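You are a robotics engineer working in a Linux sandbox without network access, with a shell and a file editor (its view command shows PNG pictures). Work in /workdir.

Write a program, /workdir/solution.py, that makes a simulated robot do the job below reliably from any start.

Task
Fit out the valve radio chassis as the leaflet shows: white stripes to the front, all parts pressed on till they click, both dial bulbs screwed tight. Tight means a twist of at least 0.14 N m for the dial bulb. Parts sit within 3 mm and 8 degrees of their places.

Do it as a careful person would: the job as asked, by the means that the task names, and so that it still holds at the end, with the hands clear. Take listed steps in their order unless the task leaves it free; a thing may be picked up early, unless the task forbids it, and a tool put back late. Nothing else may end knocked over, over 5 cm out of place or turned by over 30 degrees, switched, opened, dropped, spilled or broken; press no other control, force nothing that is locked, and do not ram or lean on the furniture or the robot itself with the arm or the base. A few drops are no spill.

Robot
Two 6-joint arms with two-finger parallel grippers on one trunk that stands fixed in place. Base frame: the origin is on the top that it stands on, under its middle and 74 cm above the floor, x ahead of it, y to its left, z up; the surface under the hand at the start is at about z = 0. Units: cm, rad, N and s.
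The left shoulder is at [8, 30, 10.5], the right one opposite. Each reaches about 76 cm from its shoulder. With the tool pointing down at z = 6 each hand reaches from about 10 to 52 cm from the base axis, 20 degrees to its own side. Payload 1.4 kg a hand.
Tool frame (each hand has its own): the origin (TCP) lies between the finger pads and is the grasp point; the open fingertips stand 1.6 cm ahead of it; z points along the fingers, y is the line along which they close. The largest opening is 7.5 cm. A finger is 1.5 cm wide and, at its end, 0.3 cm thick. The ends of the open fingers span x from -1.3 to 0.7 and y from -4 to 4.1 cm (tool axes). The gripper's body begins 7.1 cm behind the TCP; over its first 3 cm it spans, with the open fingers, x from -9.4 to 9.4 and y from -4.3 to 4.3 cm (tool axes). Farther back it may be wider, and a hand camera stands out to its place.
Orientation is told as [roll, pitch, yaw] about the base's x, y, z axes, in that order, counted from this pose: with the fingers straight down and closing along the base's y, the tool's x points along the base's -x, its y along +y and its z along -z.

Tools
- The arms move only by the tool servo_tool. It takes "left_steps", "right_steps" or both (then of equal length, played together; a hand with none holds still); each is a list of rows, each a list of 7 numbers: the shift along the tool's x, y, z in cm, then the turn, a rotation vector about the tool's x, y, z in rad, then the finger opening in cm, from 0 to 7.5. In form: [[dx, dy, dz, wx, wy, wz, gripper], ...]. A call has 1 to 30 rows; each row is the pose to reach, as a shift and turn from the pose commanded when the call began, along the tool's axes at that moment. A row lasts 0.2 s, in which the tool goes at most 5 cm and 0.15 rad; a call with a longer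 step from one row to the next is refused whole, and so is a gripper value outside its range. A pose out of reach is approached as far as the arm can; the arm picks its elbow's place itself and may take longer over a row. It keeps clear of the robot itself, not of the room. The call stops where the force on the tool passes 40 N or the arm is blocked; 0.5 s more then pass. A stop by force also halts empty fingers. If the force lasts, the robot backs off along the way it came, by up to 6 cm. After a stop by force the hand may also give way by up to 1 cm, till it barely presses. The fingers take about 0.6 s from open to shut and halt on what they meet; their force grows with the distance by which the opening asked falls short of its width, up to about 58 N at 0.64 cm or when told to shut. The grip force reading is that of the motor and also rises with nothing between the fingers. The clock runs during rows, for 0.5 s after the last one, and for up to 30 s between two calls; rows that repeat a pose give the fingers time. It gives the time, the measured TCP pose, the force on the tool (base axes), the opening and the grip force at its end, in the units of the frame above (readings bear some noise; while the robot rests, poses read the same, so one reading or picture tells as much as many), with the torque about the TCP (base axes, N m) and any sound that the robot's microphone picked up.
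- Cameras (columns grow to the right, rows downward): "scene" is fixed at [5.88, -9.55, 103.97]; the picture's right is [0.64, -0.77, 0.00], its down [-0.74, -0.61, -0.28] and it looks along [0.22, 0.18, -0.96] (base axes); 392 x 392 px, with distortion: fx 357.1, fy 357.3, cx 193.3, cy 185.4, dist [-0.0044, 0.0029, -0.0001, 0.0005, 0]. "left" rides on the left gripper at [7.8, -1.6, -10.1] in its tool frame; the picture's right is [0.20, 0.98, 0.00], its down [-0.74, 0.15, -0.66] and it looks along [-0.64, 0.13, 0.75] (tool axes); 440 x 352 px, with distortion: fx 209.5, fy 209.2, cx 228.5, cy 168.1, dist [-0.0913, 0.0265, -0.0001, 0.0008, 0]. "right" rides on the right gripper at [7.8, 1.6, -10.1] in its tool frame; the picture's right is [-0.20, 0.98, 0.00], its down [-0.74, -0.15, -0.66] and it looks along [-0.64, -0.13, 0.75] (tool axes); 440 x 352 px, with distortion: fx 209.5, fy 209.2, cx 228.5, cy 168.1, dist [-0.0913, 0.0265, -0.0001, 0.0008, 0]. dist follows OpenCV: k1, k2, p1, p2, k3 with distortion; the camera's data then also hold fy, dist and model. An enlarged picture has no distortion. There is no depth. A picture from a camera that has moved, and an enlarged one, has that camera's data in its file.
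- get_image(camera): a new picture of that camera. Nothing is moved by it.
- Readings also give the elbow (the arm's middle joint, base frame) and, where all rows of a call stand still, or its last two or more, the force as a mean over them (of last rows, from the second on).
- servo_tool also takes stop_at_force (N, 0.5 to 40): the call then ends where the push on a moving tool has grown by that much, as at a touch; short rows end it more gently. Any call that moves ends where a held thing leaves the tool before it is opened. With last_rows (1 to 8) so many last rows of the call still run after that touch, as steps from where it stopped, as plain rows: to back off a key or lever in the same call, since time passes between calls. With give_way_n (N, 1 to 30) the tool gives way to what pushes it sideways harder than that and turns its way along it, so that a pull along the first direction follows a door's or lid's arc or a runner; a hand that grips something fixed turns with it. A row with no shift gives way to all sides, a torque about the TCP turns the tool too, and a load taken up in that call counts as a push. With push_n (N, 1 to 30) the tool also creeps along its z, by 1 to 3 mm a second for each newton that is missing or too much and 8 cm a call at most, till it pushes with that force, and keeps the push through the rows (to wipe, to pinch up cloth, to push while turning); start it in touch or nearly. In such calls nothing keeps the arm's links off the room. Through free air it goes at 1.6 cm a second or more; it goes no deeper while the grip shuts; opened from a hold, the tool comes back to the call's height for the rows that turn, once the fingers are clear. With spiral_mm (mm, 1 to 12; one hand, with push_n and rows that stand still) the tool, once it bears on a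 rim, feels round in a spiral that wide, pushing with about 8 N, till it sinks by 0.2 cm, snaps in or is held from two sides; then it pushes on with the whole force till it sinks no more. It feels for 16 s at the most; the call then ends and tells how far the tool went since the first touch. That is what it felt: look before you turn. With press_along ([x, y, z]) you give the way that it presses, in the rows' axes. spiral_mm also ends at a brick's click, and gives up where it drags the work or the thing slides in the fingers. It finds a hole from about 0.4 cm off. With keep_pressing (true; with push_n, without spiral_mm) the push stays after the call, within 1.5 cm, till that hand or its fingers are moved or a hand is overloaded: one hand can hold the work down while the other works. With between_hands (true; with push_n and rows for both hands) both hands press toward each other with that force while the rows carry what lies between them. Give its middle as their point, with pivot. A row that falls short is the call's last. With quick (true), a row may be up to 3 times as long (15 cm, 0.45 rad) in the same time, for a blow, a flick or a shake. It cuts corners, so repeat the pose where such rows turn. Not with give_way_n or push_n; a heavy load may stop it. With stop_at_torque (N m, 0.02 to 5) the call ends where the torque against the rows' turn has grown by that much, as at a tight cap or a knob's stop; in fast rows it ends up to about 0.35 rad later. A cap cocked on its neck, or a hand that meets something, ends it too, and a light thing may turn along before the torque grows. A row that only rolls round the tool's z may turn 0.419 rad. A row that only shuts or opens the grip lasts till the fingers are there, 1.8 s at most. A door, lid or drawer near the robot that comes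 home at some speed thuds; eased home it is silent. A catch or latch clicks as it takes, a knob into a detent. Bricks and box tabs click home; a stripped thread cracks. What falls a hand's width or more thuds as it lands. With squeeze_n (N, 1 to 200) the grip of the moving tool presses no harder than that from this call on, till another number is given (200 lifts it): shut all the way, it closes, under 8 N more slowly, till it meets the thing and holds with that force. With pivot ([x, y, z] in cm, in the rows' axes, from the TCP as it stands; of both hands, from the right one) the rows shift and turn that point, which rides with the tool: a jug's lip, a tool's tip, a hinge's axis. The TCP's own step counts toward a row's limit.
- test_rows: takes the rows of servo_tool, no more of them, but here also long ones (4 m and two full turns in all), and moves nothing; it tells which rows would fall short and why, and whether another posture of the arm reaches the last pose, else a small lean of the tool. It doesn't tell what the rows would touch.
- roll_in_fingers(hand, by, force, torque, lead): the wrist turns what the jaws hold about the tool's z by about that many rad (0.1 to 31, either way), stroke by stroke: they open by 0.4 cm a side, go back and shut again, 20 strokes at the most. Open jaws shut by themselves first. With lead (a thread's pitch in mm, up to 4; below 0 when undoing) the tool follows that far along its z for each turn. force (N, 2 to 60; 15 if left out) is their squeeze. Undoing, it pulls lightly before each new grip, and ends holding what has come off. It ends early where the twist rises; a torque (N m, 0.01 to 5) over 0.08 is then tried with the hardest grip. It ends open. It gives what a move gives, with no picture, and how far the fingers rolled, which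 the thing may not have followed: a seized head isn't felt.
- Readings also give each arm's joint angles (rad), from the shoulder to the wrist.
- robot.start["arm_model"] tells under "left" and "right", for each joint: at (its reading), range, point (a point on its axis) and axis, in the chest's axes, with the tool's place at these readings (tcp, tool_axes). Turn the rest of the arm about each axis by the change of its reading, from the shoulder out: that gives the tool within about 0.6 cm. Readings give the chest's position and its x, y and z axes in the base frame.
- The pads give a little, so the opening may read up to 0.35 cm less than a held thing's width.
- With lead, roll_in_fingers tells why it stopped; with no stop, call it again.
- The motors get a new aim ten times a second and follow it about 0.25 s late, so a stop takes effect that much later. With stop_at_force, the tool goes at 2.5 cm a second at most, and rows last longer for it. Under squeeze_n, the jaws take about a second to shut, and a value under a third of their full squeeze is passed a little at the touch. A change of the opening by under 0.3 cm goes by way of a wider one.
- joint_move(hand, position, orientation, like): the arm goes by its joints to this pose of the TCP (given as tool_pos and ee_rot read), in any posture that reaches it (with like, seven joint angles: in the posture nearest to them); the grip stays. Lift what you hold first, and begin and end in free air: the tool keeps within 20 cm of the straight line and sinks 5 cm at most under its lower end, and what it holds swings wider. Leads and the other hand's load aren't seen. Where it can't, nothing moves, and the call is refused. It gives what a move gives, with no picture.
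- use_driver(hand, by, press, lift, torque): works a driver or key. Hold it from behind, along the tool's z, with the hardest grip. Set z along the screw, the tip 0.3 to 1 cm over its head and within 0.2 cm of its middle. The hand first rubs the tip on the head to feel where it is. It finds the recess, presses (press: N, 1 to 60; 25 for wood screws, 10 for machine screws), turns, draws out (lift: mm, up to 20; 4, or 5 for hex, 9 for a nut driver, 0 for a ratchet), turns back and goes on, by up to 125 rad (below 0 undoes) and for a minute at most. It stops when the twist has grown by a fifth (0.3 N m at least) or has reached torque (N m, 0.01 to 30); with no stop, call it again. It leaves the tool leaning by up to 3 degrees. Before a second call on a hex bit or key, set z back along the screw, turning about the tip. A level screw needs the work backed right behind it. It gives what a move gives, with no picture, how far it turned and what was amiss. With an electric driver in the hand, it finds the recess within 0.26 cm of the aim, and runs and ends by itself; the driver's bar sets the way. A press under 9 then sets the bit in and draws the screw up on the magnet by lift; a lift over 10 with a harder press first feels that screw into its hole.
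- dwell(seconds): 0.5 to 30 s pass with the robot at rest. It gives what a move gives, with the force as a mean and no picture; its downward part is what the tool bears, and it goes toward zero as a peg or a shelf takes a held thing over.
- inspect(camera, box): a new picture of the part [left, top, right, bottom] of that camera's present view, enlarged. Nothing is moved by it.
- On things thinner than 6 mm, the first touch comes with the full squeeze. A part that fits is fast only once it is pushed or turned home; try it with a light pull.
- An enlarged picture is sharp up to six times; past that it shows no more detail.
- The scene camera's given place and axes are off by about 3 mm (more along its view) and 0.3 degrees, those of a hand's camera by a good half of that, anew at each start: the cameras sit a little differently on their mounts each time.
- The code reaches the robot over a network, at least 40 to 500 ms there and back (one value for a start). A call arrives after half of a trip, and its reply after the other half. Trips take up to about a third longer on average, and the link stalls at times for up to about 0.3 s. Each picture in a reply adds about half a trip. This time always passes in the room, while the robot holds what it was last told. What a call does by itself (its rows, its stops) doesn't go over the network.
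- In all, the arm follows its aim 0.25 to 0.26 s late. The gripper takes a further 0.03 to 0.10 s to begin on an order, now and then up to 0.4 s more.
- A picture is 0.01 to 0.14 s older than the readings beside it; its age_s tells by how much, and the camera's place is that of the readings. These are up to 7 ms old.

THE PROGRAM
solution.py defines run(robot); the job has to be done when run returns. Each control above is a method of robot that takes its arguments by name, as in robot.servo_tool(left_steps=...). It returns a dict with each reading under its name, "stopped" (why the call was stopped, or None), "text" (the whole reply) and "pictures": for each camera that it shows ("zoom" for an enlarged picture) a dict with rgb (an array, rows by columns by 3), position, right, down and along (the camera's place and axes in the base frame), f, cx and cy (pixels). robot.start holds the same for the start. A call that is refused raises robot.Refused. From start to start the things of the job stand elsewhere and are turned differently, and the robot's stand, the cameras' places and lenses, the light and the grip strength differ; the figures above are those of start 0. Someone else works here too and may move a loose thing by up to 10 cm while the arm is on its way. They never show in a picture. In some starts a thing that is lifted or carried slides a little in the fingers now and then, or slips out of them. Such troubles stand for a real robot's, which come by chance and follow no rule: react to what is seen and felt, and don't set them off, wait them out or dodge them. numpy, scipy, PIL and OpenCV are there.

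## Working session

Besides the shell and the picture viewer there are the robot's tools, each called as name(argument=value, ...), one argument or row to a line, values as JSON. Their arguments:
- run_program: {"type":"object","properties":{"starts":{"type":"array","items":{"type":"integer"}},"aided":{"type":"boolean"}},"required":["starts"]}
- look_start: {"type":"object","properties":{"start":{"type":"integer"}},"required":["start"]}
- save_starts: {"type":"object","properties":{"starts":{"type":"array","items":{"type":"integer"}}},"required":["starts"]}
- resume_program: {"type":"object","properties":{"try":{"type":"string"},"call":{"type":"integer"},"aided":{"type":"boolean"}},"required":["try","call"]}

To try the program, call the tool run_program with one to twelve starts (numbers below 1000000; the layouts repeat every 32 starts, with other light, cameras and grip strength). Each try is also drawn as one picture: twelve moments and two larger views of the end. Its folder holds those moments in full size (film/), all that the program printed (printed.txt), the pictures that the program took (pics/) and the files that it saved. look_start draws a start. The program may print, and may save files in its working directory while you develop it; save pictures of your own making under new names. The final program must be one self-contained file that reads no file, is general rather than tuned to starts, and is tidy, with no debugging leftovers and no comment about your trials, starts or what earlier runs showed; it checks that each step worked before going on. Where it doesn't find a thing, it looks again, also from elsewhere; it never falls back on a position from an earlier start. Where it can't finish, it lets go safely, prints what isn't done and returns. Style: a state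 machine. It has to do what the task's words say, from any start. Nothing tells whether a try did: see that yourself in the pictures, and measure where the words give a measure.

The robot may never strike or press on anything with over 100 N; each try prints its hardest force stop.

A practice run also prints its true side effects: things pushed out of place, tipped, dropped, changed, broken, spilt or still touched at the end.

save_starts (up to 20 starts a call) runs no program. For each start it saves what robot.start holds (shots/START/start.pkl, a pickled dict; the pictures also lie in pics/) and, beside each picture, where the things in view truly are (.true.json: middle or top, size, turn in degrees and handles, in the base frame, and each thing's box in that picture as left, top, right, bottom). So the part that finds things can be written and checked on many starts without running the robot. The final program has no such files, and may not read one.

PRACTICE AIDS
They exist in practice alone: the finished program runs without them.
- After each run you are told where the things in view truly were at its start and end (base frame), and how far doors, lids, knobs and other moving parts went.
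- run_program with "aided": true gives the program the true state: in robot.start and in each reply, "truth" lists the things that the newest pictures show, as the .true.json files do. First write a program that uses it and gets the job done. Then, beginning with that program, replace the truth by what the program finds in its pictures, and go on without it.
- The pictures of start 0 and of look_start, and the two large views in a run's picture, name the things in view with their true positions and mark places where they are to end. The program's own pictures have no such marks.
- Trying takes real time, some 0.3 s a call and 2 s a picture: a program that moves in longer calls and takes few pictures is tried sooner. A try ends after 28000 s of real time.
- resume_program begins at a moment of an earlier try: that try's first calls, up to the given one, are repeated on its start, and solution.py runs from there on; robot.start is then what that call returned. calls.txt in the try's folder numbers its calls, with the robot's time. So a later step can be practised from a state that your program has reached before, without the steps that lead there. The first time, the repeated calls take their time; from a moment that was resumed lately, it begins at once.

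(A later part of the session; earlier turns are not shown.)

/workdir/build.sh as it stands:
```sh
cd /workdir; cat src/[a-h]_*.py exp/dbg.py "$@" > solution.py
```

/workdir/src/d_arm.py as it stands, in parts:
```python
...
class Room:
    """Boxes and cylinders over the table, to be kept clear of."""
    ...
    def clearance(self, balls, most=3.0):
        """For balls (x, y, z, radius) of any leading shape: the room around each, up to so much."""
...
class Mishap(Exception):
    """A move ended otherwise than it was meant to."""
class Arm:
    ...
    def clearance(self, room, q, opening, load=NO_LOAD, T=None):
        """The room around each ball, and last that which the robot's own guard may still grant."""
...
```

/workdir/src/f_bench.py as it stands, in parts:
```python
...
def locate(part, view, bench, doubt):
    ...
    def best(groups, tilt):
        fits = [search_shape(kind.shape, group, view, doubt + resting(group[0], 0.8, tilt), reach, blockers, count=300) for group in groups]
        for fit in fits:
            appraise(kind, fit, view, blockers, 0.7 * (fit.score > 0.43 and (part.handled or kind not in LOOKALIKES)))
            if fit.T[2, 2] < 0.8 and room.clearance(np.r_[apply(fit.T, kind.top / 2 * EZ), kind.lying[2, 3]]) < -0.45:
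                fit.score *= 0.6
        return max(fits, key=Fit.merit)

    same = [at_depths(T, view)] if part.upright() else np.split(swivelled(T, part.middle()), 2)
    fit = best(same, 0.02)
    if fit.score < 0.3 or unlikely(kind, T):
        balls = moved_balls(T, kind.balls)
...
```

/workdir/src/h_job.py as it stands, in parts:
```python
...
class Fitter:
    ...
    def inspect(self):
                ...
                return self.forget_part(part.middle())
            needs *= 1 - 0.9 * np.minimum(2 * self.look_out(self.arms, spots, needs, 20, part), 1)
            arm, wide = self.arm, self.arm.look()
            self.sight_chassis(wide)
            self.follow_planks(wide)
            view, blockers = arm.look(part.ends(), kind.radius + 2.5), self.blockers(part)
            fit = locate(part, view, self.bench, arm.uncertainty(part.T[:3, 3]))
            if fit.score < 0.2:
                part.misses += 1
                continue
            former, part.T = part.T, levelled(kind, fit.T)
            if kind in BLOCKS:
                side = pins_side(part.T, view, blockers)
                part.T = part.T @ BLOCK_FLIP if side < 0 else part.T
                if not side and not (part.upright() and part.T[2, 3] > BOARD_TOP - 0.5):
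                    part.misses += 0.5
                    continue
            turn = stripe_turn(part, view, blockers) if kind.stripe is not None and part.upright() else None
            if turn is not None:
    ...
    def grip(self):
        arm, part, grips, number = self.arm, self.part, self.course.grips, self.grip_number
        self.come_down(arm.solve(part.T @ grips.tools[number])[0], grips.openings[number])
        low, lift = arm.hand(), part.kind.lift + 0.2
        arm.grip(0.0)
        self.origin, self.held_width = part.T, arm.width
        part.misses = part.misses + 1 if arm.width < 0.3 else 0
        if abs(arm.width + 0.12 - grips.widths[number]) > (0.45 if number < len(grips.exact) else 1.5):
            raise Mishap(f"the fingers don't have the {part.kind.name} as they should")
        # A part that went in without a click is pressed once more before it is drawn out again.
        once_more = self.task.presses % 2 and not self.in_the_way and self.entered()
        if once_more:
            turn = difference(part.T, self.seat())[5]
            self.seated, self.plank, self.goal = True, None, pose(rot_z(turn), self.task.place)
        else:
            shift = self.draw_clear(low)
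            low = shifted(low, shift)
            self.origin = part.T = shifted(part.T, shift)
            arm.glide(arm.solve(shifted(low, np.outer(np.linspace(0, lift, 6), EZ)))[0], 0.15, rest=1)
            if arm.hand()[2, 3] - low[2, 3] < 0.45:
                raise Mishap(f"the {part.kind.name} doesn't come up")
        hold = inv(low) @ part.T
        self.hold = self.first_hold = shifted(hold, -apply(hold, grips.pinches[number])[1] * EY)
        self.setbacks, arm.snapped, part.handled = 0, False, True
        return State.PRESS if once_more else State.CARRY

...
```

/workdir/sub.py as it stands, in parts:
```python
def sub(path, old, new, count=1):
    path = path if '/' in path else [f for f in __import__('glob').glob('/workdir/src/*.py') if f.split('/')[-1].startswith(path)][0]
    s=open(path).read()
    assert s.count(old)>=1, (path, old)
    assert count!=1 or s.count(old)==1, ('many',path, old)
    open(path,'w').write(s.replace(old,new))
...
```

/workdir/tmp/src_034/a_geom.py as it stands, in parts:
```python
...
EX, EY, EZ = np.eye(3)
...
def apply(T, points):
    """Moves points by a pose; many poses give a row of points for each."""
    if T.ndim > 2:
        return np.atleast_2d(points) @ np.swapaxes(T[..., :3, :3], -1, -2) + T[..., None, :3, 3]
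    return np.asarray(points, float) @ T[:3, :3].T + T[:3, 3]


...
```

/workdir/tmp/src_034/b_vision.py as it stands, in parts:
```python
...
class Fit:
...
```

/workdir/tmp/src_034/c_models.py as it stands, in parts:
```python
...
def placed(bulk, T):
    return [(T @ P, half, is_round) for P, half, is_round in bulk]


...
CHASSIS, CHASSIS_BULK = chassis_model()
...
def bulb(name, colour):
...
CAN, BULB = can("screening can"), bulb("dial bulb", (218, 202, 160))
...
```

```bash
cd /workdir && sed -n '/^def guard_gap/,$p' src/d_arm.py; sed -n '935,1010p' runs/040_start103/calls.txt | sed 's/ s / /' | tr '\n' ';'
```

```text
def guard_gap(side, q):
    """About how far the hand is from where the robot itself stops it short of its trunk, either arm's base or the upper arm."""
    T, points, axes = arm_chain(side, q)
    shoulder, elbow, wrist, centre = (points[..., k, :] for k in range(1, 5))
    hand = apply(T, GUARDED_BALLS[:, :3] * (1, -1 if side == "left" else 1, 1))
    hand = np.concatenate([hand, np.stack([centre - 4.0 * axes[..., 4, :], wrist], -2)], -2)
    back = 0.73 * np.cross(unit(elbow - shoulder), axes[..., 1, :])
    from_base = hand - np.where(hand[..., 1:2] > 0, ARM_BASE["left"], ARM_BASE["right"])
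    out = np.maximum(np.abs(from_base - 0.85 * EX) - (1.05, 8.45, 4.65), 0)
    gaps = [from_line(hand, 0 * EZ, 6.2 * EZ) - 4.9, from_line(from_base, 0 * EZ, 10 * EZ) - 5.25,
            np.linalg.norm(out, axis=-1) - 2.7, from_line(hand, shoulder + back, elbow + back) - 5.7]
    return (np.min(gaps, 0) - np.r_[GUARDED_BALLS[:, 3], 3.5, 4.45]).min(-1)


def dense(path, step=0.03):
    """A path of joint angles with no joint going farther than so much from point to point."""
    path = np.asarray(path)
    counts = np.maximum(np.ceil(np.abs(np.diff(path[:, :6], axis=0)).max(1) / step), 1).astype(int)
    return np.vstack([a + (b - a) * np.arange(n)[:, None] / n for a, b, n in zip(path, path[1:], counts)] + [path[-1]])


def gripper_solids(opening):
    """What the gripper hides from its own camera, with a little to spare."""
    corners = np.array([(0.75, -0.12, 1.75), (-0.7, -0.12, 1.75), (0.75, 0.5, 1.75), (-0.7, 0.5, 1.75),
                        (0.85, -0.05, -5.6), (0.85, 3.0, -5.6), (-7.9, -0.05, -5.6), (-7.9, 3.0, -5.6)])
    fingers = [hull_planes((corners + (0, opening / 2, 0)) * (1, side, 1)) for side in (1, -1)]
    return Solids(fingers + [box_planes((-9.6, -6.5, -16), (1.0, 6.5, -5.5))])


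# ---------------------------------------------------------------- one arm
STIFFNESS = np.array([80.0, 80.0, 80.0, 10.0, 10.0, 10.0])
FRICTION = np.array([5.0, 10.0, 9.0, 8.0, 7.0, 8.0]) * 1e-3
JOINT_COSTS = np.array([1.0, 1.0, 0.8, 0.6, 0.6, 0.4])
# How far the hand may truly lie from its readings, in six groups of six: the joints' zeros, their sag under the
# hand's weight, their errors that change with their angles, the stand, the camera's mount, and the rest.
ERROR_SIZES = np.array([(0.015, 0.03, 0.04, 0.045, 0.035, 0.035), (0.001, 0.03, 0.04, 0.045, 0.02, 0.005),
                        (0.005, 0.05, 0.015, 0.01, 0.01, 0.003), (1.3, 0.8, 0.5, 0.01, 0.01, 0.02),
                        (0.12, 0.12, 0.15, 0.004, 0.004, 0.004), (0.045, 0.045, 0.045, 0.002, 0.002, 0.002)]).ravel()
JOINTS, STAND, MOUNT, REST = slice(0, 18), slice(18, 24), slice(24, 30), slice(30, 36)


def kinship(q, other, width):
    """How alike postures are, from 0 to 1."""
    return np.exp(-(((q - other) * JOINT_COSTS / width) ** 2).sum(-1))


class Mishap(Exception):
    """A move ended otherwise than it was meant to."""


class Arm:
    """Moves one arm, and learns from its camera where its hand truly is."""

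    def __init__(self, robot, side):
        self.robot, self.side = robot, side
        self.errors, self.doubt, self.snapped = np.zeros(36), np.diag(ERROR_SIZES ** 2), False
        self.parking = np.array([1.1 if side == "left" else -0.45, -0.5, 1.5, 1.0, 0, 0])
        self.read(robot.start)
        self.aim, self.aim_known = self.joints.copy(), False
        self.opening, self.last_look, self.troubles, self.barred = 7.5, self.joints, [], []
        self.lens, self.gain = View(robot.start["pictures"][side]), np.ones(3, np.float32)
        self.fixed_balls = np.vstack([BODY_BALLS, CAMERA_BALLS * (1, -1 if side == "left" else 1, 1, 1)])
        self.field = self.free_field()
        q = np.random.default_rng(0).uniform((-2.3, -0.9, 0.65, 0.4, -0.9, -1.9), (2.3, 1.0, 2.7, 1.48, 0.9, 1.9), (14000, 6))
        T = forward(side, q)
        self.lookouts = q[(np.abs(T[:, 2, 3] - 24) < 9) & (T[:, 2, 2] < -0.6) & (T[:, 0, 3] > 0)]
        self.novelty = np.ones(len(self.lookouts))

    def read(self, reply):
        q = joints_from_reading(self.side, reply[self.side + "_joint angles"])
        weights = np.repeat([100.0, 1500.0], 3)
        gap = difference(pose_from_reading(self.side, reply), forward(self.side, q)) * weights
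        rows = np.vstack([jacobian(self.side, q) * weights[:, None], 2000 * np.eye(6)])
        self.joints = q + np.linalg.lstsq(rows, np.r_[gap, np.zeros(6)], rcond=None)[0]
        self.width = reply[self.side + "_gripper_width"]
        self.twist = reply[self.side + "_torque"][2]
        self.snapped |= any(line.startswith("heard") and ("snap" in line or "click" in line) for line in reply["text"].splitlines())
        return reply

    def parked(self):
        return np.abs(self.joints - self.parking).max() < 0.1

    # where the hand is
    def error_terms(self, q):
        T, points, axes = arm_chain(self.side, q)
        levers = T[..., None, :3, 3] - 12 * T[..., None, :3, 2] - 4 * T[..., None, :3, 0] - points
        return np.stack([np.ones_like(q), (levers[..., 0] * axes[..., 1] - levers[..., 1] * axes[..., 0]) / 30, np.cos(q) - 0.7], -2)

    def joint_errors(self, q):
        return (self.errors[JOINTS].reshape(3, 6) * self.error_terms(q)).sum(-2)

    def ends(self):
        base, stand, mount, rest = pose(p=ARM_BASE[self.side]), self.errors[STAND], self.errors[MOUNT], self.errors[REST]
        return nudged(base, stand) @ inv(base), nudged(np.eye(4), mount + rest)

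    def hand(self, q=None):
        q = self.joints if q is None else q
        before, after = self.ends()
        return before @ forward(self.side, q + self.joint_errors(q)) @ after

    def solve(self, T):
        """The readings at which the hand truly has these poses, and how far they are inside its reach."""
        before, after = self.ends()
        true, margin = inverse(self.side, inv(before) @ T @ inv(after))
        q = true - self.joint_errors(true - self.joint_errors(true))
        inside = np.minimum(np.minimum(q, true + 0.03) - JOINT_LOW, JOINT_HIGH - np.maximum(q, true - 0.03))
        return q, np.minimum(margin, inside.min(-1))

    def sensitivity(self, point):
        """How the errors shift and turn the hand, told about a point in the room."""
        T, J = self.hand(), jacobian(self.side, self.joints, point)
        own = lever(point - T[:3, 3]) @ np.kron(np.eye(2), T[:3, :3])
        return np.hstack([J * term for term in self.error_terms(self.joints)] + [lever(point - ARM_BASE[self.side]), own, own])

    def uncertainty(self, point):
        G = self.sensitivity(point)
        return G @ self.doubt @ G.T

    def learn(self, fit, T, own=np.zeros((6, 6))):
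        """Takes in that a thing at T, give or take its own covariance, was seen as the fit tells. Gives its likeliest pose."""
        G = -self.sensitivity(T[:3, 3])
        before = G @ self.doubt @ G.T + own
        weight, step = np.linalg.inv(before), difference(fit.T, T)
        gain = self.doubt @ G.T @ weight
        self.errors = self.errors + gain @ step
        self.doubt = self.doubt - gain @ (before - np.linalg.inv(weight + fit.information)) @ gain.T
        return nudged(T, own @ weight @ step)

    def distrust(self, share):
        """Gives up a share of what was learnt."""
        self.doubt = self.doubt + share * (np.diag(ERROR_SIZES ** 2) - self.doubt)

    def forget_locals(self):
        kept = np.ones(36)
        kept[REST] = 0.9 * np.exp(-np.abs(self.joints - self.last_look).sum() / 0.5)
        fresh = (1 - kept ** 2) * ERROR_SIZES ** 2
        fresh[STAND] += np.array([0.015, 0.015, 0, 0, 0, 0.0003]) ** 2
        self.errors, self.doubt = self.errors * kept, self.doubt * np.outer(kept, kept) + np.diag(fresh)
        self.last_look = self.joints

    # pictures
    def look(self, points=None, size=None):
        """A picture, enlarged on some points with so much around them if they are given."""
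        self.forget_locals()
        if points is None:
            picture = self.robot.get_image(camera=self.side)["pictures"][self.side]
        else:
            pixels, depth = self.aimed(self.lens).project(np.atleast_2d(points))
            rim = size * self.lens.focal[0] / np.maximum(depth, 3.0)[:, None]
            low, high, whole = (pixels - rim).min(0), (pixels + rim).max(0), self.lens.size
            span = whole * np.clip(((high - low) / whole).max(), 0.17, 0.99)
            corner = np.clip((low + high - span) / 2, 0, whole - span - 1)
            picture = self.robot.inspect(camera=self.side, box=[int(v) for v in (*corner, *(corner + span))])["pictures"]["zoom"]
        return self.aimed(View(picture))

    def aimed(self, view):
        T = self.hand()
        view.camera, view.blockers, view.gain = T @ CAMERA_MOUNT[self.side], gripper_solids(self.width).at(T), self.gain
        return view

    def sight(self, q, spots, near):
        """How well the camera would show spots (point and normal) from each posture, from 0 to 1."""
        cameras, spots = (self.hand(q) @ CAMERA_MOUNT[self.side]).astype(np.float32), spots.astype(np.float32)
        rays = spots[:, :3] - cameras[:, None, :3, 3]
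        local, distance = rays @ cameras[:, :3, :3], np.linalg.norm(rays, axis=-1)
        cells = (local[..., :2] / np.maximum(local[..., 2:], 0.1) + FIELD[-1]) / (FIELD[1] - FIELD[0])
        cells = np.clip(cells + 0.5, 0, len(FIELD) - 1).astype(np.int16)
        facing = np.clip(-(rays * spots[:, 3:6]).sum(-1) / distance / 0.4 - 0.85, 0, 1)
        return self.field[cells[..., 1], cells[..., 0]] * np.minimum(near / distance, 1) ** 2 * facing

    def free_field(self):
        """The directions in which the camera sees past the open fingers."""
        view = self.aimed(self.lens)
        points = apply(view.camera, 30 * np.stack(np.broadcast_arrays(FIELD, FIELD[:, None], 1.0), -1).reshape(-1, 3))
        free = view.shows(points, 10).reshape(len(FIELD), -1).astype(np.uint8)
        return np.clip((cv2.distanceTransform(free, cv2.DIST_L2, 3) - 1) / 3.5, 0, 1) ** 0.7

    # room taken up
    def balls(self, q, opening, load=NO_LOAD, T=None):
        """The hand, what it holds and the arm as balls; the fingertips come first."""
        T = self.hand(q) if T is None else T
        _, points, axes = arm_chain(self.side, q)
        links = [points[..., 4, :] - 4.0 * axes[..., 4, :], points[..., 3, :]]
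        links += [points[..., 3, :] + s * (points[..., 2, :] - points[..., 3, :]) for s in (0.25, 0.5, 0.75, 1.0)]
        links = np.stack(links, -2)
        links = np.concatenate([links, np.full(links.shape[:-1] + (1,), 5.0)], -1)
        return np.concatenate([moved_balls(T, fingers_at(opening)), moved_balls(T, np.vstack([self.fixed_balls, load])), links], -2)

    def clearance(self, room, q, opening, load=NO_LOAD, T=None):
        """The room around each ball, and last that which the robot's own guard may still grant."""
        balls = self.balls(q, opening, load, T)
        gaps = room.clearance(balls)
        if len(load):
            points, held = arm_chain(self.side, q)[1], slice(-6 - len(load), -6)
            for a, b, radius in ((0, 1, 4.6), (1, 2, 3.7)):
                distance = from_line(balls[..., held, :3], points[..., a, :], points[..., b, :])
                gaps[..., held] = np.minimum(gaps[..., held], distance - load[:, 3] - radius)
        return np.concatenate([gaps, self.guard(q)[..., None] + 0.2], -1)

    def guard(self, q):
        """How far the hand is from where the robot stops it, less about the postures that the robot has barred."""
        errors = [(max(guard_gap(self.side, other), 0) + 0.4) * kinship(q, other, 0.35) for other in self.barred]
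        return guard_gap(self.side, q) - np.max(errors, 0, initial=0)

    def allowed(self, q):
        """Whether the robot's own guard lets the arm have these joint angles. Where that is in doubt, the robot is asked."""
        if not -0.2 < self.guard(q) < 3.0:
            return self.guard(q) > 0
        for folded in ((-0.95, 2.15, 1.1), (-0.6, 1.6, 1.3)):
            way = [self.aim] + [np.r_[end[0], folded, end[4:]] for end in (self.aim, q)] + [q]
            aims = np.vstack([np.linspace(a, b, 11)[1:] for a, b in zip(way, way[1:])])
            if "30 (row" not in self.robot.test_rows(**self.rows(aims))["text"]:
                return True
        self.barred.append(q)
        return False

    def barred_on(self, path):
        """Asks the robot about a path; gives the first joint angles on it that its guard bars, if there are any."""
        aims = path[np.linspace(len(path) - 1, 0, min(len(path), 30)).astype(int)[::-1]]
        row = re.search(r"row (\d+):[^;]*would meet", self.robot.test_rows(**self.rows(aims))["text"])
        return aims[int(row[1]) - 1] if row else None

    def shyness(self, q):
        """A cost for postures like those in which something has gone wrong."""
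        return sum(2.5 * kinship(q, other, 0.2) for other in self.troubles)

    def bulk(self, q):
        """This arm as something for the other one to keep clear of."""
        points = arm_chain(self.side, q)[1]
        upper = [np.r_[points[1] + s * (points[2] - points[1]), 5.0] for s in (0, 0.25, 0.5, 0.75)]
        balls = np.vstack([self.balls(q, 7.5)[2 * len(FINGER_BALLS) - 8:], upper, np.r_[self.hand(q)[:3, 3], 4.0]])
        return [post_at(x, y, r + 3, z - r - 3, z + r + 3) for x, y, z, r in balls] + [post_at(*points[0, :2], 7.0, 0, 12)]

    # moving
    def rows(self, aims):
        steps = inv(forward(self.side, self.aim)) @ forward(self.side, aims)
        turns = rotvec(steps[:, :3, :3])
        for before, turn in zip(turns, turns[1:]):
            if before @ turn < -4:
                turn -= 2 * np.pi * unit(turn)
        return {self.side + "_steps": np.c_[steps[:, :3, 3], turns, np.full(len(steps), self.opening)].tolist()}

    def play(self, aims, opening=None, **options):
        """Sends joint aims as rows."""
        self.opening = self.opening if opening is None else float(np.clip(opening, 0, 7.5))
        aims = np.clip(np.atleast_2d(aims), JOINT_LOW + 0.002, JOINT_HIGH - 0.002)
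        for first in range(0, len(aims), 30):
            way = np.vstack([self.aim, aims[first:first + 30]])
            reply = self.read(self.robot.servo_tool(**self.rows(way[1:]), **options))
            self.aim = way[-1]
            self.aim_known &= bool(guard_gap(self.side, way[1:]).min() > 2.0)
            if reply["stopped"] or "out of reach" in reply["text"]:
                self.aim, self.aim_known = self.joints.copy(), False
                short = re.search(r"\(row (\d+):.*short by ([\d.]+) cm", reply["text"])
                if short and not reply["stopped"]:
                    # Only a stop takes the aim back to where the hand is; a push stays on.
                    last = way[int(short[1]) - 1:][:2]
                    self.aim = last.mean(0) if np.abs(last[1] - last[0]).max() < 0.05 else self.aim
                self.barred += [self.aim] * ("would meet" in reply["text"])
                raise Mishap(reply["stopped"] or "the arm fell short")

    def follow(self, path, speed=1.0, opening=None, rest=0, **options):
        """Goes from the present aim through the joint aims of a path, starting and ending gently."""
        path = np.vstack([self.aim, np.clip(path, JOINT_LOW + 0.002, JOINT_HIGH - 0.002)])
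        path = dense(np.c_[path, np.r_[np.ravel(speed)[0], np.broadcast_to(speed, len(path) - 1)]])
        path, speed = path[:, :6], path[1:, 6]
        T = forward(self.side, path)
        shifts = np.linalg.norm(np.diff(T[:, :3, 3], axis=0), axis=1)
        turns = np.linalg.norm(rotvec(T[1:, :3, :3] @ np.swapaxes(T[:-1, :3, :3], 1, 2)), axis=1)
        lengths = np.max([shifts / 4.7, turns / 0.14, np.abs(np.diff(path, axis=0)).max(1) / 0.2], axis=0) / speed
        marks = np.r_[0, np.cumsum(lengths + 1e-9)]
        count = int(np.ceil(marks[-1] + min(marks[-1], 2.0)))
        pace = np.minimum(np.minimum(np.arange(1, count + 1), np.arange(count, 0, -1)) / 3, 1.0)
        pace = pace if marks[-1] <= pace.sum() else np.ones(count)
        times = np.cumsum(pace) / pace.sum() * marks[-1]
        aims = np.array([np.interp(times, marks, column) for column in path.T]).T
        self.play(np.vstack([aims] + [aims[-1]] * rest), opening, **options)

    def renew_aim(self):
        """In free air: makes the robot's aim and the one reckoned with here the same again."""
        q = np.clip(self.joints, JOINT_LOW + 0.03, JOINT_HIGH - 0.03)
        T = forward(self.side, q)
        angles = Rotation.from_matrix(T[:3, :3] @ TOOL_DOWN).as_euler("xyz")
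        try:
            self.read(self.robot.joint_move(hand=self.side, position=T[:3, 3].tolist(), orientation=angles.tolist()))
        except self.robot.Refused:
            return
        self.aim, self.aim_known = q, True

    def miss(self, q, point):
        """How far a point that rides with the hand, and the hand's turn, are from where they would be at q."""
        gap = jacobian(self.side, self.joints, point) @ (q - self.joints)
        return np.linalg.norm(gap[:3]), np.linalg.norm(gap[3:])

    def settle(self, T, point=None, within=0.1, tries=4, free=True):
        """Works off what friction leaves between the hand and a pose close by. A free hand far from its aim belies that aim."""
        q = self.solve(T)[0]
        point = T[:3, 3] if point is None else point
        for _ in range(tries):
            shift, turn = self.miss(q, point)
            if shift < within and turn < 0.2 * within:
                return
            self.aim_known &= not (free and (np.abs(self.aim - self.joints) > 2.5 * FRICTION).any())
            if not self.aim_known:
                self.aim = self.joints + np.clip(self.aim - self.joints, -2 * FRICTION, 2 * FRICTION)
            lead = np.clip(self.aim - self.joints - 0.3 * (q - self.joints), -3 * FRICTION, 3 * FRICTION)
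            self.follow([q + np.where(np.abs(q - self.joints) > 2 * FRICTION, 0.8 * FRICTION * np.sign(q - self.joints), lead)], 0.6)

    def leading(self, path, pushes, point):
        """Aims that lead a path of readings by the joints' friction and by pushes downwards."""
        lead, aims = np.clip(self.aim - self.joints, -1.5 * FRICTION, 1.5 * FRICTION), []
        for before, q, push in zip(path, path[1:], pushes):
            lead = lead + (FRICTION * np.sign(q - before) - lead) * np.clip(np.abs(q - before) / 0.002 - 0.3, 0, 0.6)
            aims.append(q + lead + self.give(q, point, push))
        return aims

    def glide(self, path, speed, push=0.0, point=0 * EZ, rest=0):
        """Follows a path of readings closely, with a push downwards that grows along it."""
        self.follow(self.leading(path, push * np.linspace(0, 1, len(path))[1:] ** 2, point), speed, rest=rest)

    def trace(self, path, push, point):
        """Follows a path of readings closely, a row to each point, pushing downwards all the way."""
        self.play(self.leading(path, np.full(len(path), push), point))

    def give(self, q, point, push):
        """How far the soft joints give way when a point on the hand pushes down so hard."""
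        _, points, axes = arm_chain(self.side, q)
        return np.cross(axes, point[..., None, :] - points)[..., 2] * -push / 100 / STIFFNESS

    def grip(self, opening, squeeze=200):
        self.play([self.aim] * 3, opening, squeeze_n=squeeze)
935 1660.0 inspect;936 1668.2 test_rows;937 1673.4 servo_tool;938 1673.8 test_rows;939 1674.2 test_rows;940 1674.8 test_rows;941 1680.0 servo_tool;942 1681.1 joint_move;943 1681.5 inspect;944 1683.3 servo_tool;945 1684.4 servo_tool;946 1686.3 servo_tool;947 1687.5 servo_tool;948 1688.8 servo_tool;949 1690.3 servo_tool;950 1690.7 test_rows;951 1693.0 servo_tool;952 1694.5 servo_tool;953 1695.5 joint_move;954 1696.1 test_rows;955 1701.4 servo_tool;956 1702.5 joint_move;957 1702.8 get_image;958 1703.5 inspect;959 1711.2 test_rows;960 1715.7 servo_tool;961 1716.1 test_rows;962 1716.4 test_rows;963 1716.9 test_rows;964 1717.2 test_rows;965 1717.8 test_rows;966 1718.2 test_rows;967 1718.7 test_rows;968 1723.3 servo_tool;969 1724.5 joint_move;970 1724.8 inspect;971 1726.9 servo_tool;972 1728.0 servo_tool;973 1730.0 servo_tool;974 1731.9 servo_tool;975 1733.2 servo_tool;976 1734.4 servo_tool;977 1735.9 servo_tool;978 1736.3 test_rows;979 1739.0 servo_tool;980 1740.5 servo_tool;981 1741.6 joint_move;982 1742.3 test_rows;983 1748.8 servo_tool;984 1749.1 get_image;985 1749.7 inspect;986 1781.2 servo_tool;987 1781.7 test_rows;988 1787.9 servo_tool;989 1788.3 test_rows;990 1791.2 servo_tool;991 1791.6 get_image;992 1792.1 inspect;993 1793.2 test_rows;994 1796.5 servo_tool;995 1796.9 get_image;996 1797.4 inspect;997 1798.5 test_rows;998 1802.6 servo_tool;999 1802.9 get_image;1000 1803.5 inspect;1001 1804.7 test_rows;1002 1807.0 servo_tool;1003 1807.3 inspect;1004 1809.0 servo_tool;1005 1810.1 servo_tool;1006 1811.2 servo_tool;1007 1812.8 servo_tool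;1008 1814.3 servo_tool;1009 1815.8 servo_tool;1010 1817.3 servo_tool;
```

```bash
cd /workdir && cat > tmp/e134.py <<'EOF'
from sub import *
sub('f', """                fit.score *= 0.6
        return max(fits, key=Fit.merit)
""", """                fit.score *= 0.6
            # An empty holder has much the outline of a bulb.
            if kind is BULB and Room(placed(CHASSIS_BULK, bench.chassis)).clearance(np.r_[apply(fit.T, EZ), kind.radius]) < -0.45:
                fit.score = 0.0
        return max(fits, key=Fit.merit)
""")
sub('h', """        part.misses = part.misses + 1 if arm.width < 0.3 else 0
""", """        part.misses += arm.width < 0.3
""")
sub('h', """                raise Mishap(f"the {part.kind.name} doesn't come up")
""", """                part.misses += 1
                raise Mishap(f"the {part.kind.name} doesn't come up")
""")
sub('h', """        self.setbacks, arm.snapped, part.handled = 0, False, True
""", """        self.setbacks, arm.snapped, part.handled, part.misses = 0, False, True, 0
""")
EOF
PYTHONPATH=. python tmp/e134.py; echo "ONLY={101:'bulb'}; MOST_MISHAPS=7" > exp/t154.py; sh build.sh exp/t154.py; sed -n 36,97p src/f_bench.py; grep -n -A3 "^GUARDED_BALLS\|^FINGER_BALLS\|HOLDER_TOP =\|HOLDER_TOP,.*=\|^TRUNK\|^ROBOT\|^STAND" src/*.py | head -40; sed -n '/^class Room/,/^def /p' src/*.py; ls exp/r*.py; cat exp/r84.py; sed -n '/^def ladder/,/^def route/p' src/e_paths.py | head -50
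```

```text
    def bulk(self, skip=None):
        bulk = TRUNK + ARM_PLATES + [piece for thing in self.things(skip) for piece in placed(thing.kind.bulk, thing.T)]
        if not self.surveyed:
            bulk.append(block_at((-40, -120, -20), (90, 120, 13)))
        if self.chassis is None:
            return bulk + [block_at((50, -120, 0), (90, 120, 30)), block_at((-70, -120, 0), (90, -50, 120))]
        if not self.furniture:
            bulk += [piece for kind in FURNITURE for piece in placed(kind.bulk, self.chassis @ kind.usual)]
        return bulk + placed(CHASSIS_BULK + WALLS + OTHER_WORK, self.chassis)

    def solids(self, skip=None, chassis=True):
        solids = ROBOT_SOLIDS + CHASSIS.solids.at(self.chassis) if chassis and self.chassis is not None else ROBOT_SOLIDS
        return Solids(solids.bodies + [body for thing in self.things(skip) for body in thing.kind.shape.solids.at(thing.T).bodies])

    def level(self, points, rim=0.0):
        """The height of the ground at these points, with the tops taken so much wider than they are."""
        heights = np.zeros(len(points))
        for T, (length, width, z) in [(self.chassis, (10.4, 16.4, DECK))] + [(f.T, f.kind.top) for f in self.furniture if f.kind.top]:
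            heights[(np.abs(apply(inv(T), points)[:, :2]) < (length + rim, width + rim)).all(1)] = z
        return heights

    def within(self, points):
        """Whether points lie on the part of the mat where the kit is laid out."""
        x, y = apply(inv(self.chassis), points)[:, :2].T
        return (points[:, 0] > -9) & (x < 41) & (y > -53) & (y < 37)

    def cells(self, step):
        """Points all over the open bench."""
        cells = apply(self.chassis, grid(-40, 40, -51, 38, step, 1.0))
        cells[:, 2] += self.level(cells)
        taken = Room(TRUNK + [post_at(*base[:2], 6.0, 0, 14) for base in ARM_BASE.values()]
                     + [piece for f in FURNITURE[:2] for piece in placed([block_at((0, -21, 0), (30, 21, 9))], self.chassis @ f.usual)])
        return cells[self.within(cells) & (taken.clearance(np.c_[cells, np.zeros(len(cells))]) > 0)]

    def holes_for(self, kind):
        """The poses that such parts have in the holes where they are kept."""
        plank, places, _ = USUAL[kind]
        poses = [thing.T @ pose(p=(x, y, BOARD_TOP)) for thing in self.furniture if thing.kind is plank for x, y in places]
        return np.reshape(poses, (-1, 4, 4))

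    def free_for(self, kind, poses):
        """Whether such a part could be at these poses: nothing else is there, nor was it looked for there in vain."""
        bulk = TRUNK + placed(CHASSIS_BULK, self.chassis) + [piece for other in self.things() for piece in placed(other.kind.bulk, other.T)]
        bulk += [post_at(x, y, 1.5, 0, 20) for other, (x, y, _) in self.mistakes if other is kind]
        return Room(bulk).clearance(moved_balls(poses, np.array([(0, 0, kind.top / 2, 0.0)])))[:, 0] > 0.3

    def plank_under(self, kind, T):
        """The plank in whose holes a part sits at this pose, if it does."""
        sits = T[2, 2] > 0.8 and abs(T[2, 3] - BOARD_TOP) < 0.6
        return next((thing for thing in self.furniture if sits and thing.kind is kind.holes[0]), None)

    def shift(self, thing, T, but=None):
        """Takes a thing to be at a new pose, and with a plank the loose parts on it."""
        for part in self.parts if thing.kind in (BOARD, RACK) else []:
            if part is not but and not part.fitted and (np.abs(apply(inv(thing.T), part.middle())[:2]) < thing.kind.top[:2]).all():
                part.T = T @ inv(thing.T) @ part.T
        thing.T = T

    def missing(self, kind):
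        return KIT.count(kind) - sum(part.kind is kind for part in self.parts)


src/c_models.py:8:BOARD_TOP, DECK, SOCKET_TOP, HOLDER_TOP, TRANSFORMER_TOP = 2.0, 4.22, 5.92, 5.82, 8.77
src/c_models.py-9-BACK_ROW, MIDDLE_ROW, FRONT_ROW = 7.2, 0.4, -7.3
src/c_models.py-10-
src/c_models.py-11-
--
src/d_arm.py:41:FINGER_BALLS = finger_balls()
src/d_arm.py-42-TIP_BALLS = 18
src/d_arm.py-43-BODY_BALLS = np.array([(x, y, -8.3, 1.6) for x in (-0.8, -4.4, -7.9) for y in (-2.9, 0, 2.9)]
src/d_arm.py-44-                      + [(-4.4, 0, -11.5, 3.4), (-7.6, 0, -10.3, 2.1), (-4.4, 0, -16.6, 4.3)])
--
src/d_arm.py:46:GUARDED_BALLS = np.array([(x, side * y, z, r) for side in (1, -1) for x, y, z, r in (
src/d_arm.py-47-    (0, 3.9, 1.4, 0.05), (-0.6, 5.1, -4.6, 1.1), (-5, 5.1, -4.9, 0.85), (-8, 5.1, -7, 1.1),
src/d_arm.py-48-    (-0.8, 2.9, -8.3, 1.15), (-7.9, 2.9, -8.3, 1.0))]
src/d_arm.py-49-    + [(-4.4, 0, -11.5, 2.5), (-4.4, 0, -16.6, 2.4), (8.4, 1.7, -10.7, 0.9), (4, 0.9, -11.3, 0.65)])
--
src/f_bench.py:4:TRUNK = [post_at(0, 0, 5.2, 0, 8), post_at(0, 0, 3.5, 0, 90), block_at((-70, -3, 0), (0, 3, 90))]
src/f_bench.py-5-ARM_PLATES, OVER_PLATES = ([block_at(base - (4, 10, 0), base + (4, 10, top)) for base in ARM_BASE.values()] for top in (0.4, 20))
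src/f_bench.py-6-# As seen from the chassis: the room's corner, and what lies on either side of the kit.
src/f_bench.py-7-WALLS = [block_at((42, -120, 0), (60, 120, 120)), block_at((-100, -130, 0), (60, -92, 120))]
--
src/f_bench.py:9:ROBOT_SOLIDS = Solids([hull_planes(np.vstack([r * circle(8) + (x, y, z) for z in (0, top)]))
src/f_bench.py-10-                       for x, y, r, top in ((0, 0, 5.2, 8), (0, 0, 2.5, 90), (6, 30, 4.5, 14), (6, -30, 4.5, 14))])
src/f_bench.py-11-
src/f_bench.py-12-
class Room:
    """Boxes and cylinders over the table, to be kept clear of."""

    def __init__(self, bulk):
        self.poses = np.array([T for T, _, _ in bulk], np.float32)
        self.halves = np.array([half for _, half, _ in bulk], np.float32)
        self.round = np.array([is_round for _, _, is_round in bulk])
        self.extent = (np.abs(self.poses[:, :3, :3]) @ self.halves[:, :, None])[:, :, 0]

    def clearance(self, balls, most=3.0):
        """For balls (x, y, z, radius) of any leading shape: the room around each, up to so much."""
        flat = balls.reshape(-1, 4).astype(np.float32).T.copy()
        gaps = np.minimum(flat[2] - flat[3], most)
        reach = flat[3] + most
        low, high = flat[:3] - reach, flat[:3] + reach
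        starts, ends = self.poses[:, :3, 3] - self.extent, self.poses[:, :3, 3] + self.extent
        for k in np.flatnonzero((starts < high.max(1, initial=-999)).all(1) & (ends > low.min(1, initial=999)).all(1)):
            near = np.flatnonzero(((starts[k, :, None] < high) & (ends[k, :, None] > low)).all(0))
            out = np.abs(self.poses[k, :3, :3].T @ (flat[:3, near] - self.poses[k, :3, 3:]))
            if self.round[k]:
                out = np.array([np.hypot(out[0], out[1]), out[2]]) - self.halves[k, 1:, None]
            else:
                out -= self.halves[k, :, None]
            distance = np.linalg.norm(np.maximum(out, 0), axis=0) + np.minimum(out.max(0), 0)
            gaps[near] = np.minimum(gaps[near], distance - flat[3, near])
        return gaps.reshape(balls.shape[:-1])


def finger_balls():
exp/r84.py
exp/r84b.py
MOST_MISHAPS=9
_fc=Fitter.find_chassis
def fc(s):
    r=_fc(s)
    for t in s.tasks[:8]:
        t.done=True; p=Thing(t.kind, s.bench.chassis@pose(p=t.place)); p.fitted=True; s.bench.parts.append(p)
    s.tasks=s.tasks[:9]
    return r
Fitter.find_chassis=fc
_si=Spy.__init__
def si(s,robot):
    _si(s,robot); s.start=dict(robot.start); s.start['pictures']={c:robot.get_image(camera=c)['pictures'][c] for c in('left','right')}
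Spy.__init__=si
def ladder(arm, q, pivot):
    """Joint angles that raise a point of the hand step by step, the hand leaning out as little as its wrist and body allow."""
    T = arm.hand(q)
    point = apply(T, pivot)
    out = np.array([np.cos(q[0]), np.sin(q[0]), 0])
    leans, shifts = (g.ravel() for g in np.meshgrid(np.arange(0, 1.3, 0.03), [0, 1.5, 4, 8, -1.5, -4, -8]))
    leaning = pose(rot(np.outer(leans, np.cross(out, EZ))), point + np.outer(shifts, out)) @ shifted(T, -point)
    rungs, guard = [q], max(arm.guard(q), 0.3)
    for height in np.arange(1.0, 25.0, 1.5):
        options, margins = arm.solve(shifted(leaning, height * EZ))
        good = np.flatnonzero((margins > 0.02) & (np.abs(options - rungs[-1]).max(1) < 0.6))
        if not len(good):
            break
        tight = np.maximum(min(guard + 0.15 * height - 0.3, 1.6) - arm.guard(options[good]), 0)
        stretched = 3 * np.maximum(min(q[2], 0.8) - options[good, 2], 0)
        rungs.append(options[good[np.argmin((leans + 0.15 * np.abs(shifts))[good] + tight + stretched)]])
    return np.array(rungs)


def way_out(arm, room, q, opening):
    """The rungs that raise the hand from around a thing till it is clear, open or shut; and the least room on the way."""
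    rungs = ladder(arm, q, np.zeros(3))
    narrow, shut, wide = (arm.clearance(room, rungs, width).min(-1) for width in (opening, 0.0, 7.5))
    clear = np.minimum(np.minimum(shut, wide), 1.2)
    best = np.argmax(clear - 0.05 * np.arange(len(clear)))
    count = max(best + 1, 3)
    return rungs[:count], min(narrow[1:count].min(initial=9), clear[best] - 0.45)


def misses(nodes, q):
    """By how much the straight links between postures miss one more."""
    spans, towards = (nodes - nodes[:, None]) * JOINT_COSTS, ((q - nodes) * JOINT_COSTS)[:, None]
    share = np.clip((towards * spans).sum(-1) / ((spans * spans).sum(-1) + 1e-9), 0, 1)
    return np.linalg.norm(towards - share[..., None] * spans, axis=-1)


def route(arm, room, goal, opening, load=NO_LOAD):
```

run_program(
  starts=[101],
  aided=true,
)

```text
start 101: the program ran to its end; ended at 738 s after 454 calls; force stops 0; side effects: none; picture: runs/041_start101/film.png
truly, at the start (base frame, cm): valve radio chassis middle [30.0, 12.0, 4.4], turned -90.0 degrees; red valve middle [27.0, 40.7, 5.8], turned -71.0 degrees; red valve middle [26.9, 33.7, 5.8], turned -116.0 degrees; gold valve middle [33.4, 40.7, 5.8], turned -106.0 degrees; clear glass valve middle [33.3, 33.7, 6.2], turned -61.0 degrees; black valve middle [39.8, 40.6, 6.0], turned -121.0 degrees; green coil middle [45.1, -3.3, 3.1], turned 108.0 degrees; yellow coil middle [61.1, -17.1, 3.1], turned 55.0 degrees; purple coil middle [47.4, 5.5, 3.1], turned 80.0 degrees; screening can middle [46.2, 40.5, 5.6], turned -91.0 degrees; screening can middle [20.6, 40.8, 5.6], turned -91.0 degrees; screening can middle [20.5, 33.8, 5.6], turned -91.0 degrees; blue capacitor middle [55.0, 37.6, 1.5], turned -141.0 degrees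; blue capacitor middle [46.8, 13.8, 1.5], turned -123.0 degrees; dial bulb middle [26.4, -11.6, 2.7], turned -85.0 degrees; dial bulb middle [27.0, -18.6, 2.7], turned -85.0 degrees
truly, at the end (base frame, cm): valve radio chassis middle [29.9, 12.0, 4.4], turned -90.0 degrees; red valve middle [27.0, 40.7, 5.8], turned -71.0 degrees; red valve middle [26.9, 33.7, 5.8], turned -116.0 degrees; gold valve middle [33.4, 40.7, 5.8], turned -106.0 degrees; clear glass valve middle [33.3, 33.7, 6.2], turned -61.0 degrees; black valve middle [39.8, 40.6, 6.0], turned -121.0 degrees; green coil middle [45.1, -3.3, 3.1], turned 108.0 degrees; yellow coil middle [61.1, -17.1, 3.1], turned 55.0 degrees; purple coil middle [47.4, 5.5, 3.1], turned 80.0 degrees; screening can middle [46.2, 40.5, 5.6], turned -91.0 degrees; screening can middle [20.6, 40.8, 5.6], turned -91.0 degrees; screening can middle [20.5, 33.8, 5.6], turned -91.0 degrees; blue capacitor middle [55.0, 37.6, 1.5], turned -141.0 degrees; blue capacitor middle [46.8, 13.8, 1.5], turned -123.0 degrees; dial bulb middle [22.7, 21.6, 6.5], turned 58.0 degrees; dial bulb middle [5.2, 5.9, 0.8], turned 79.0 degrees
screw: stopped in row 25 (left hand): the held thing left the tool; the commanded pose is now the measured one
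insert: the dial bulb doesn't go in
insert: the dial bulb doesn't go in
insert: the dial bulb doesn't go in
screw: the fingers don't have the dial bulb as they should
screw: the fingers don't have the dial bulb as they should
screw: the fingers don't have the dial bulb as they should
Not done: the dial bulb at (-7.3, -9.6) on the chassis.
```

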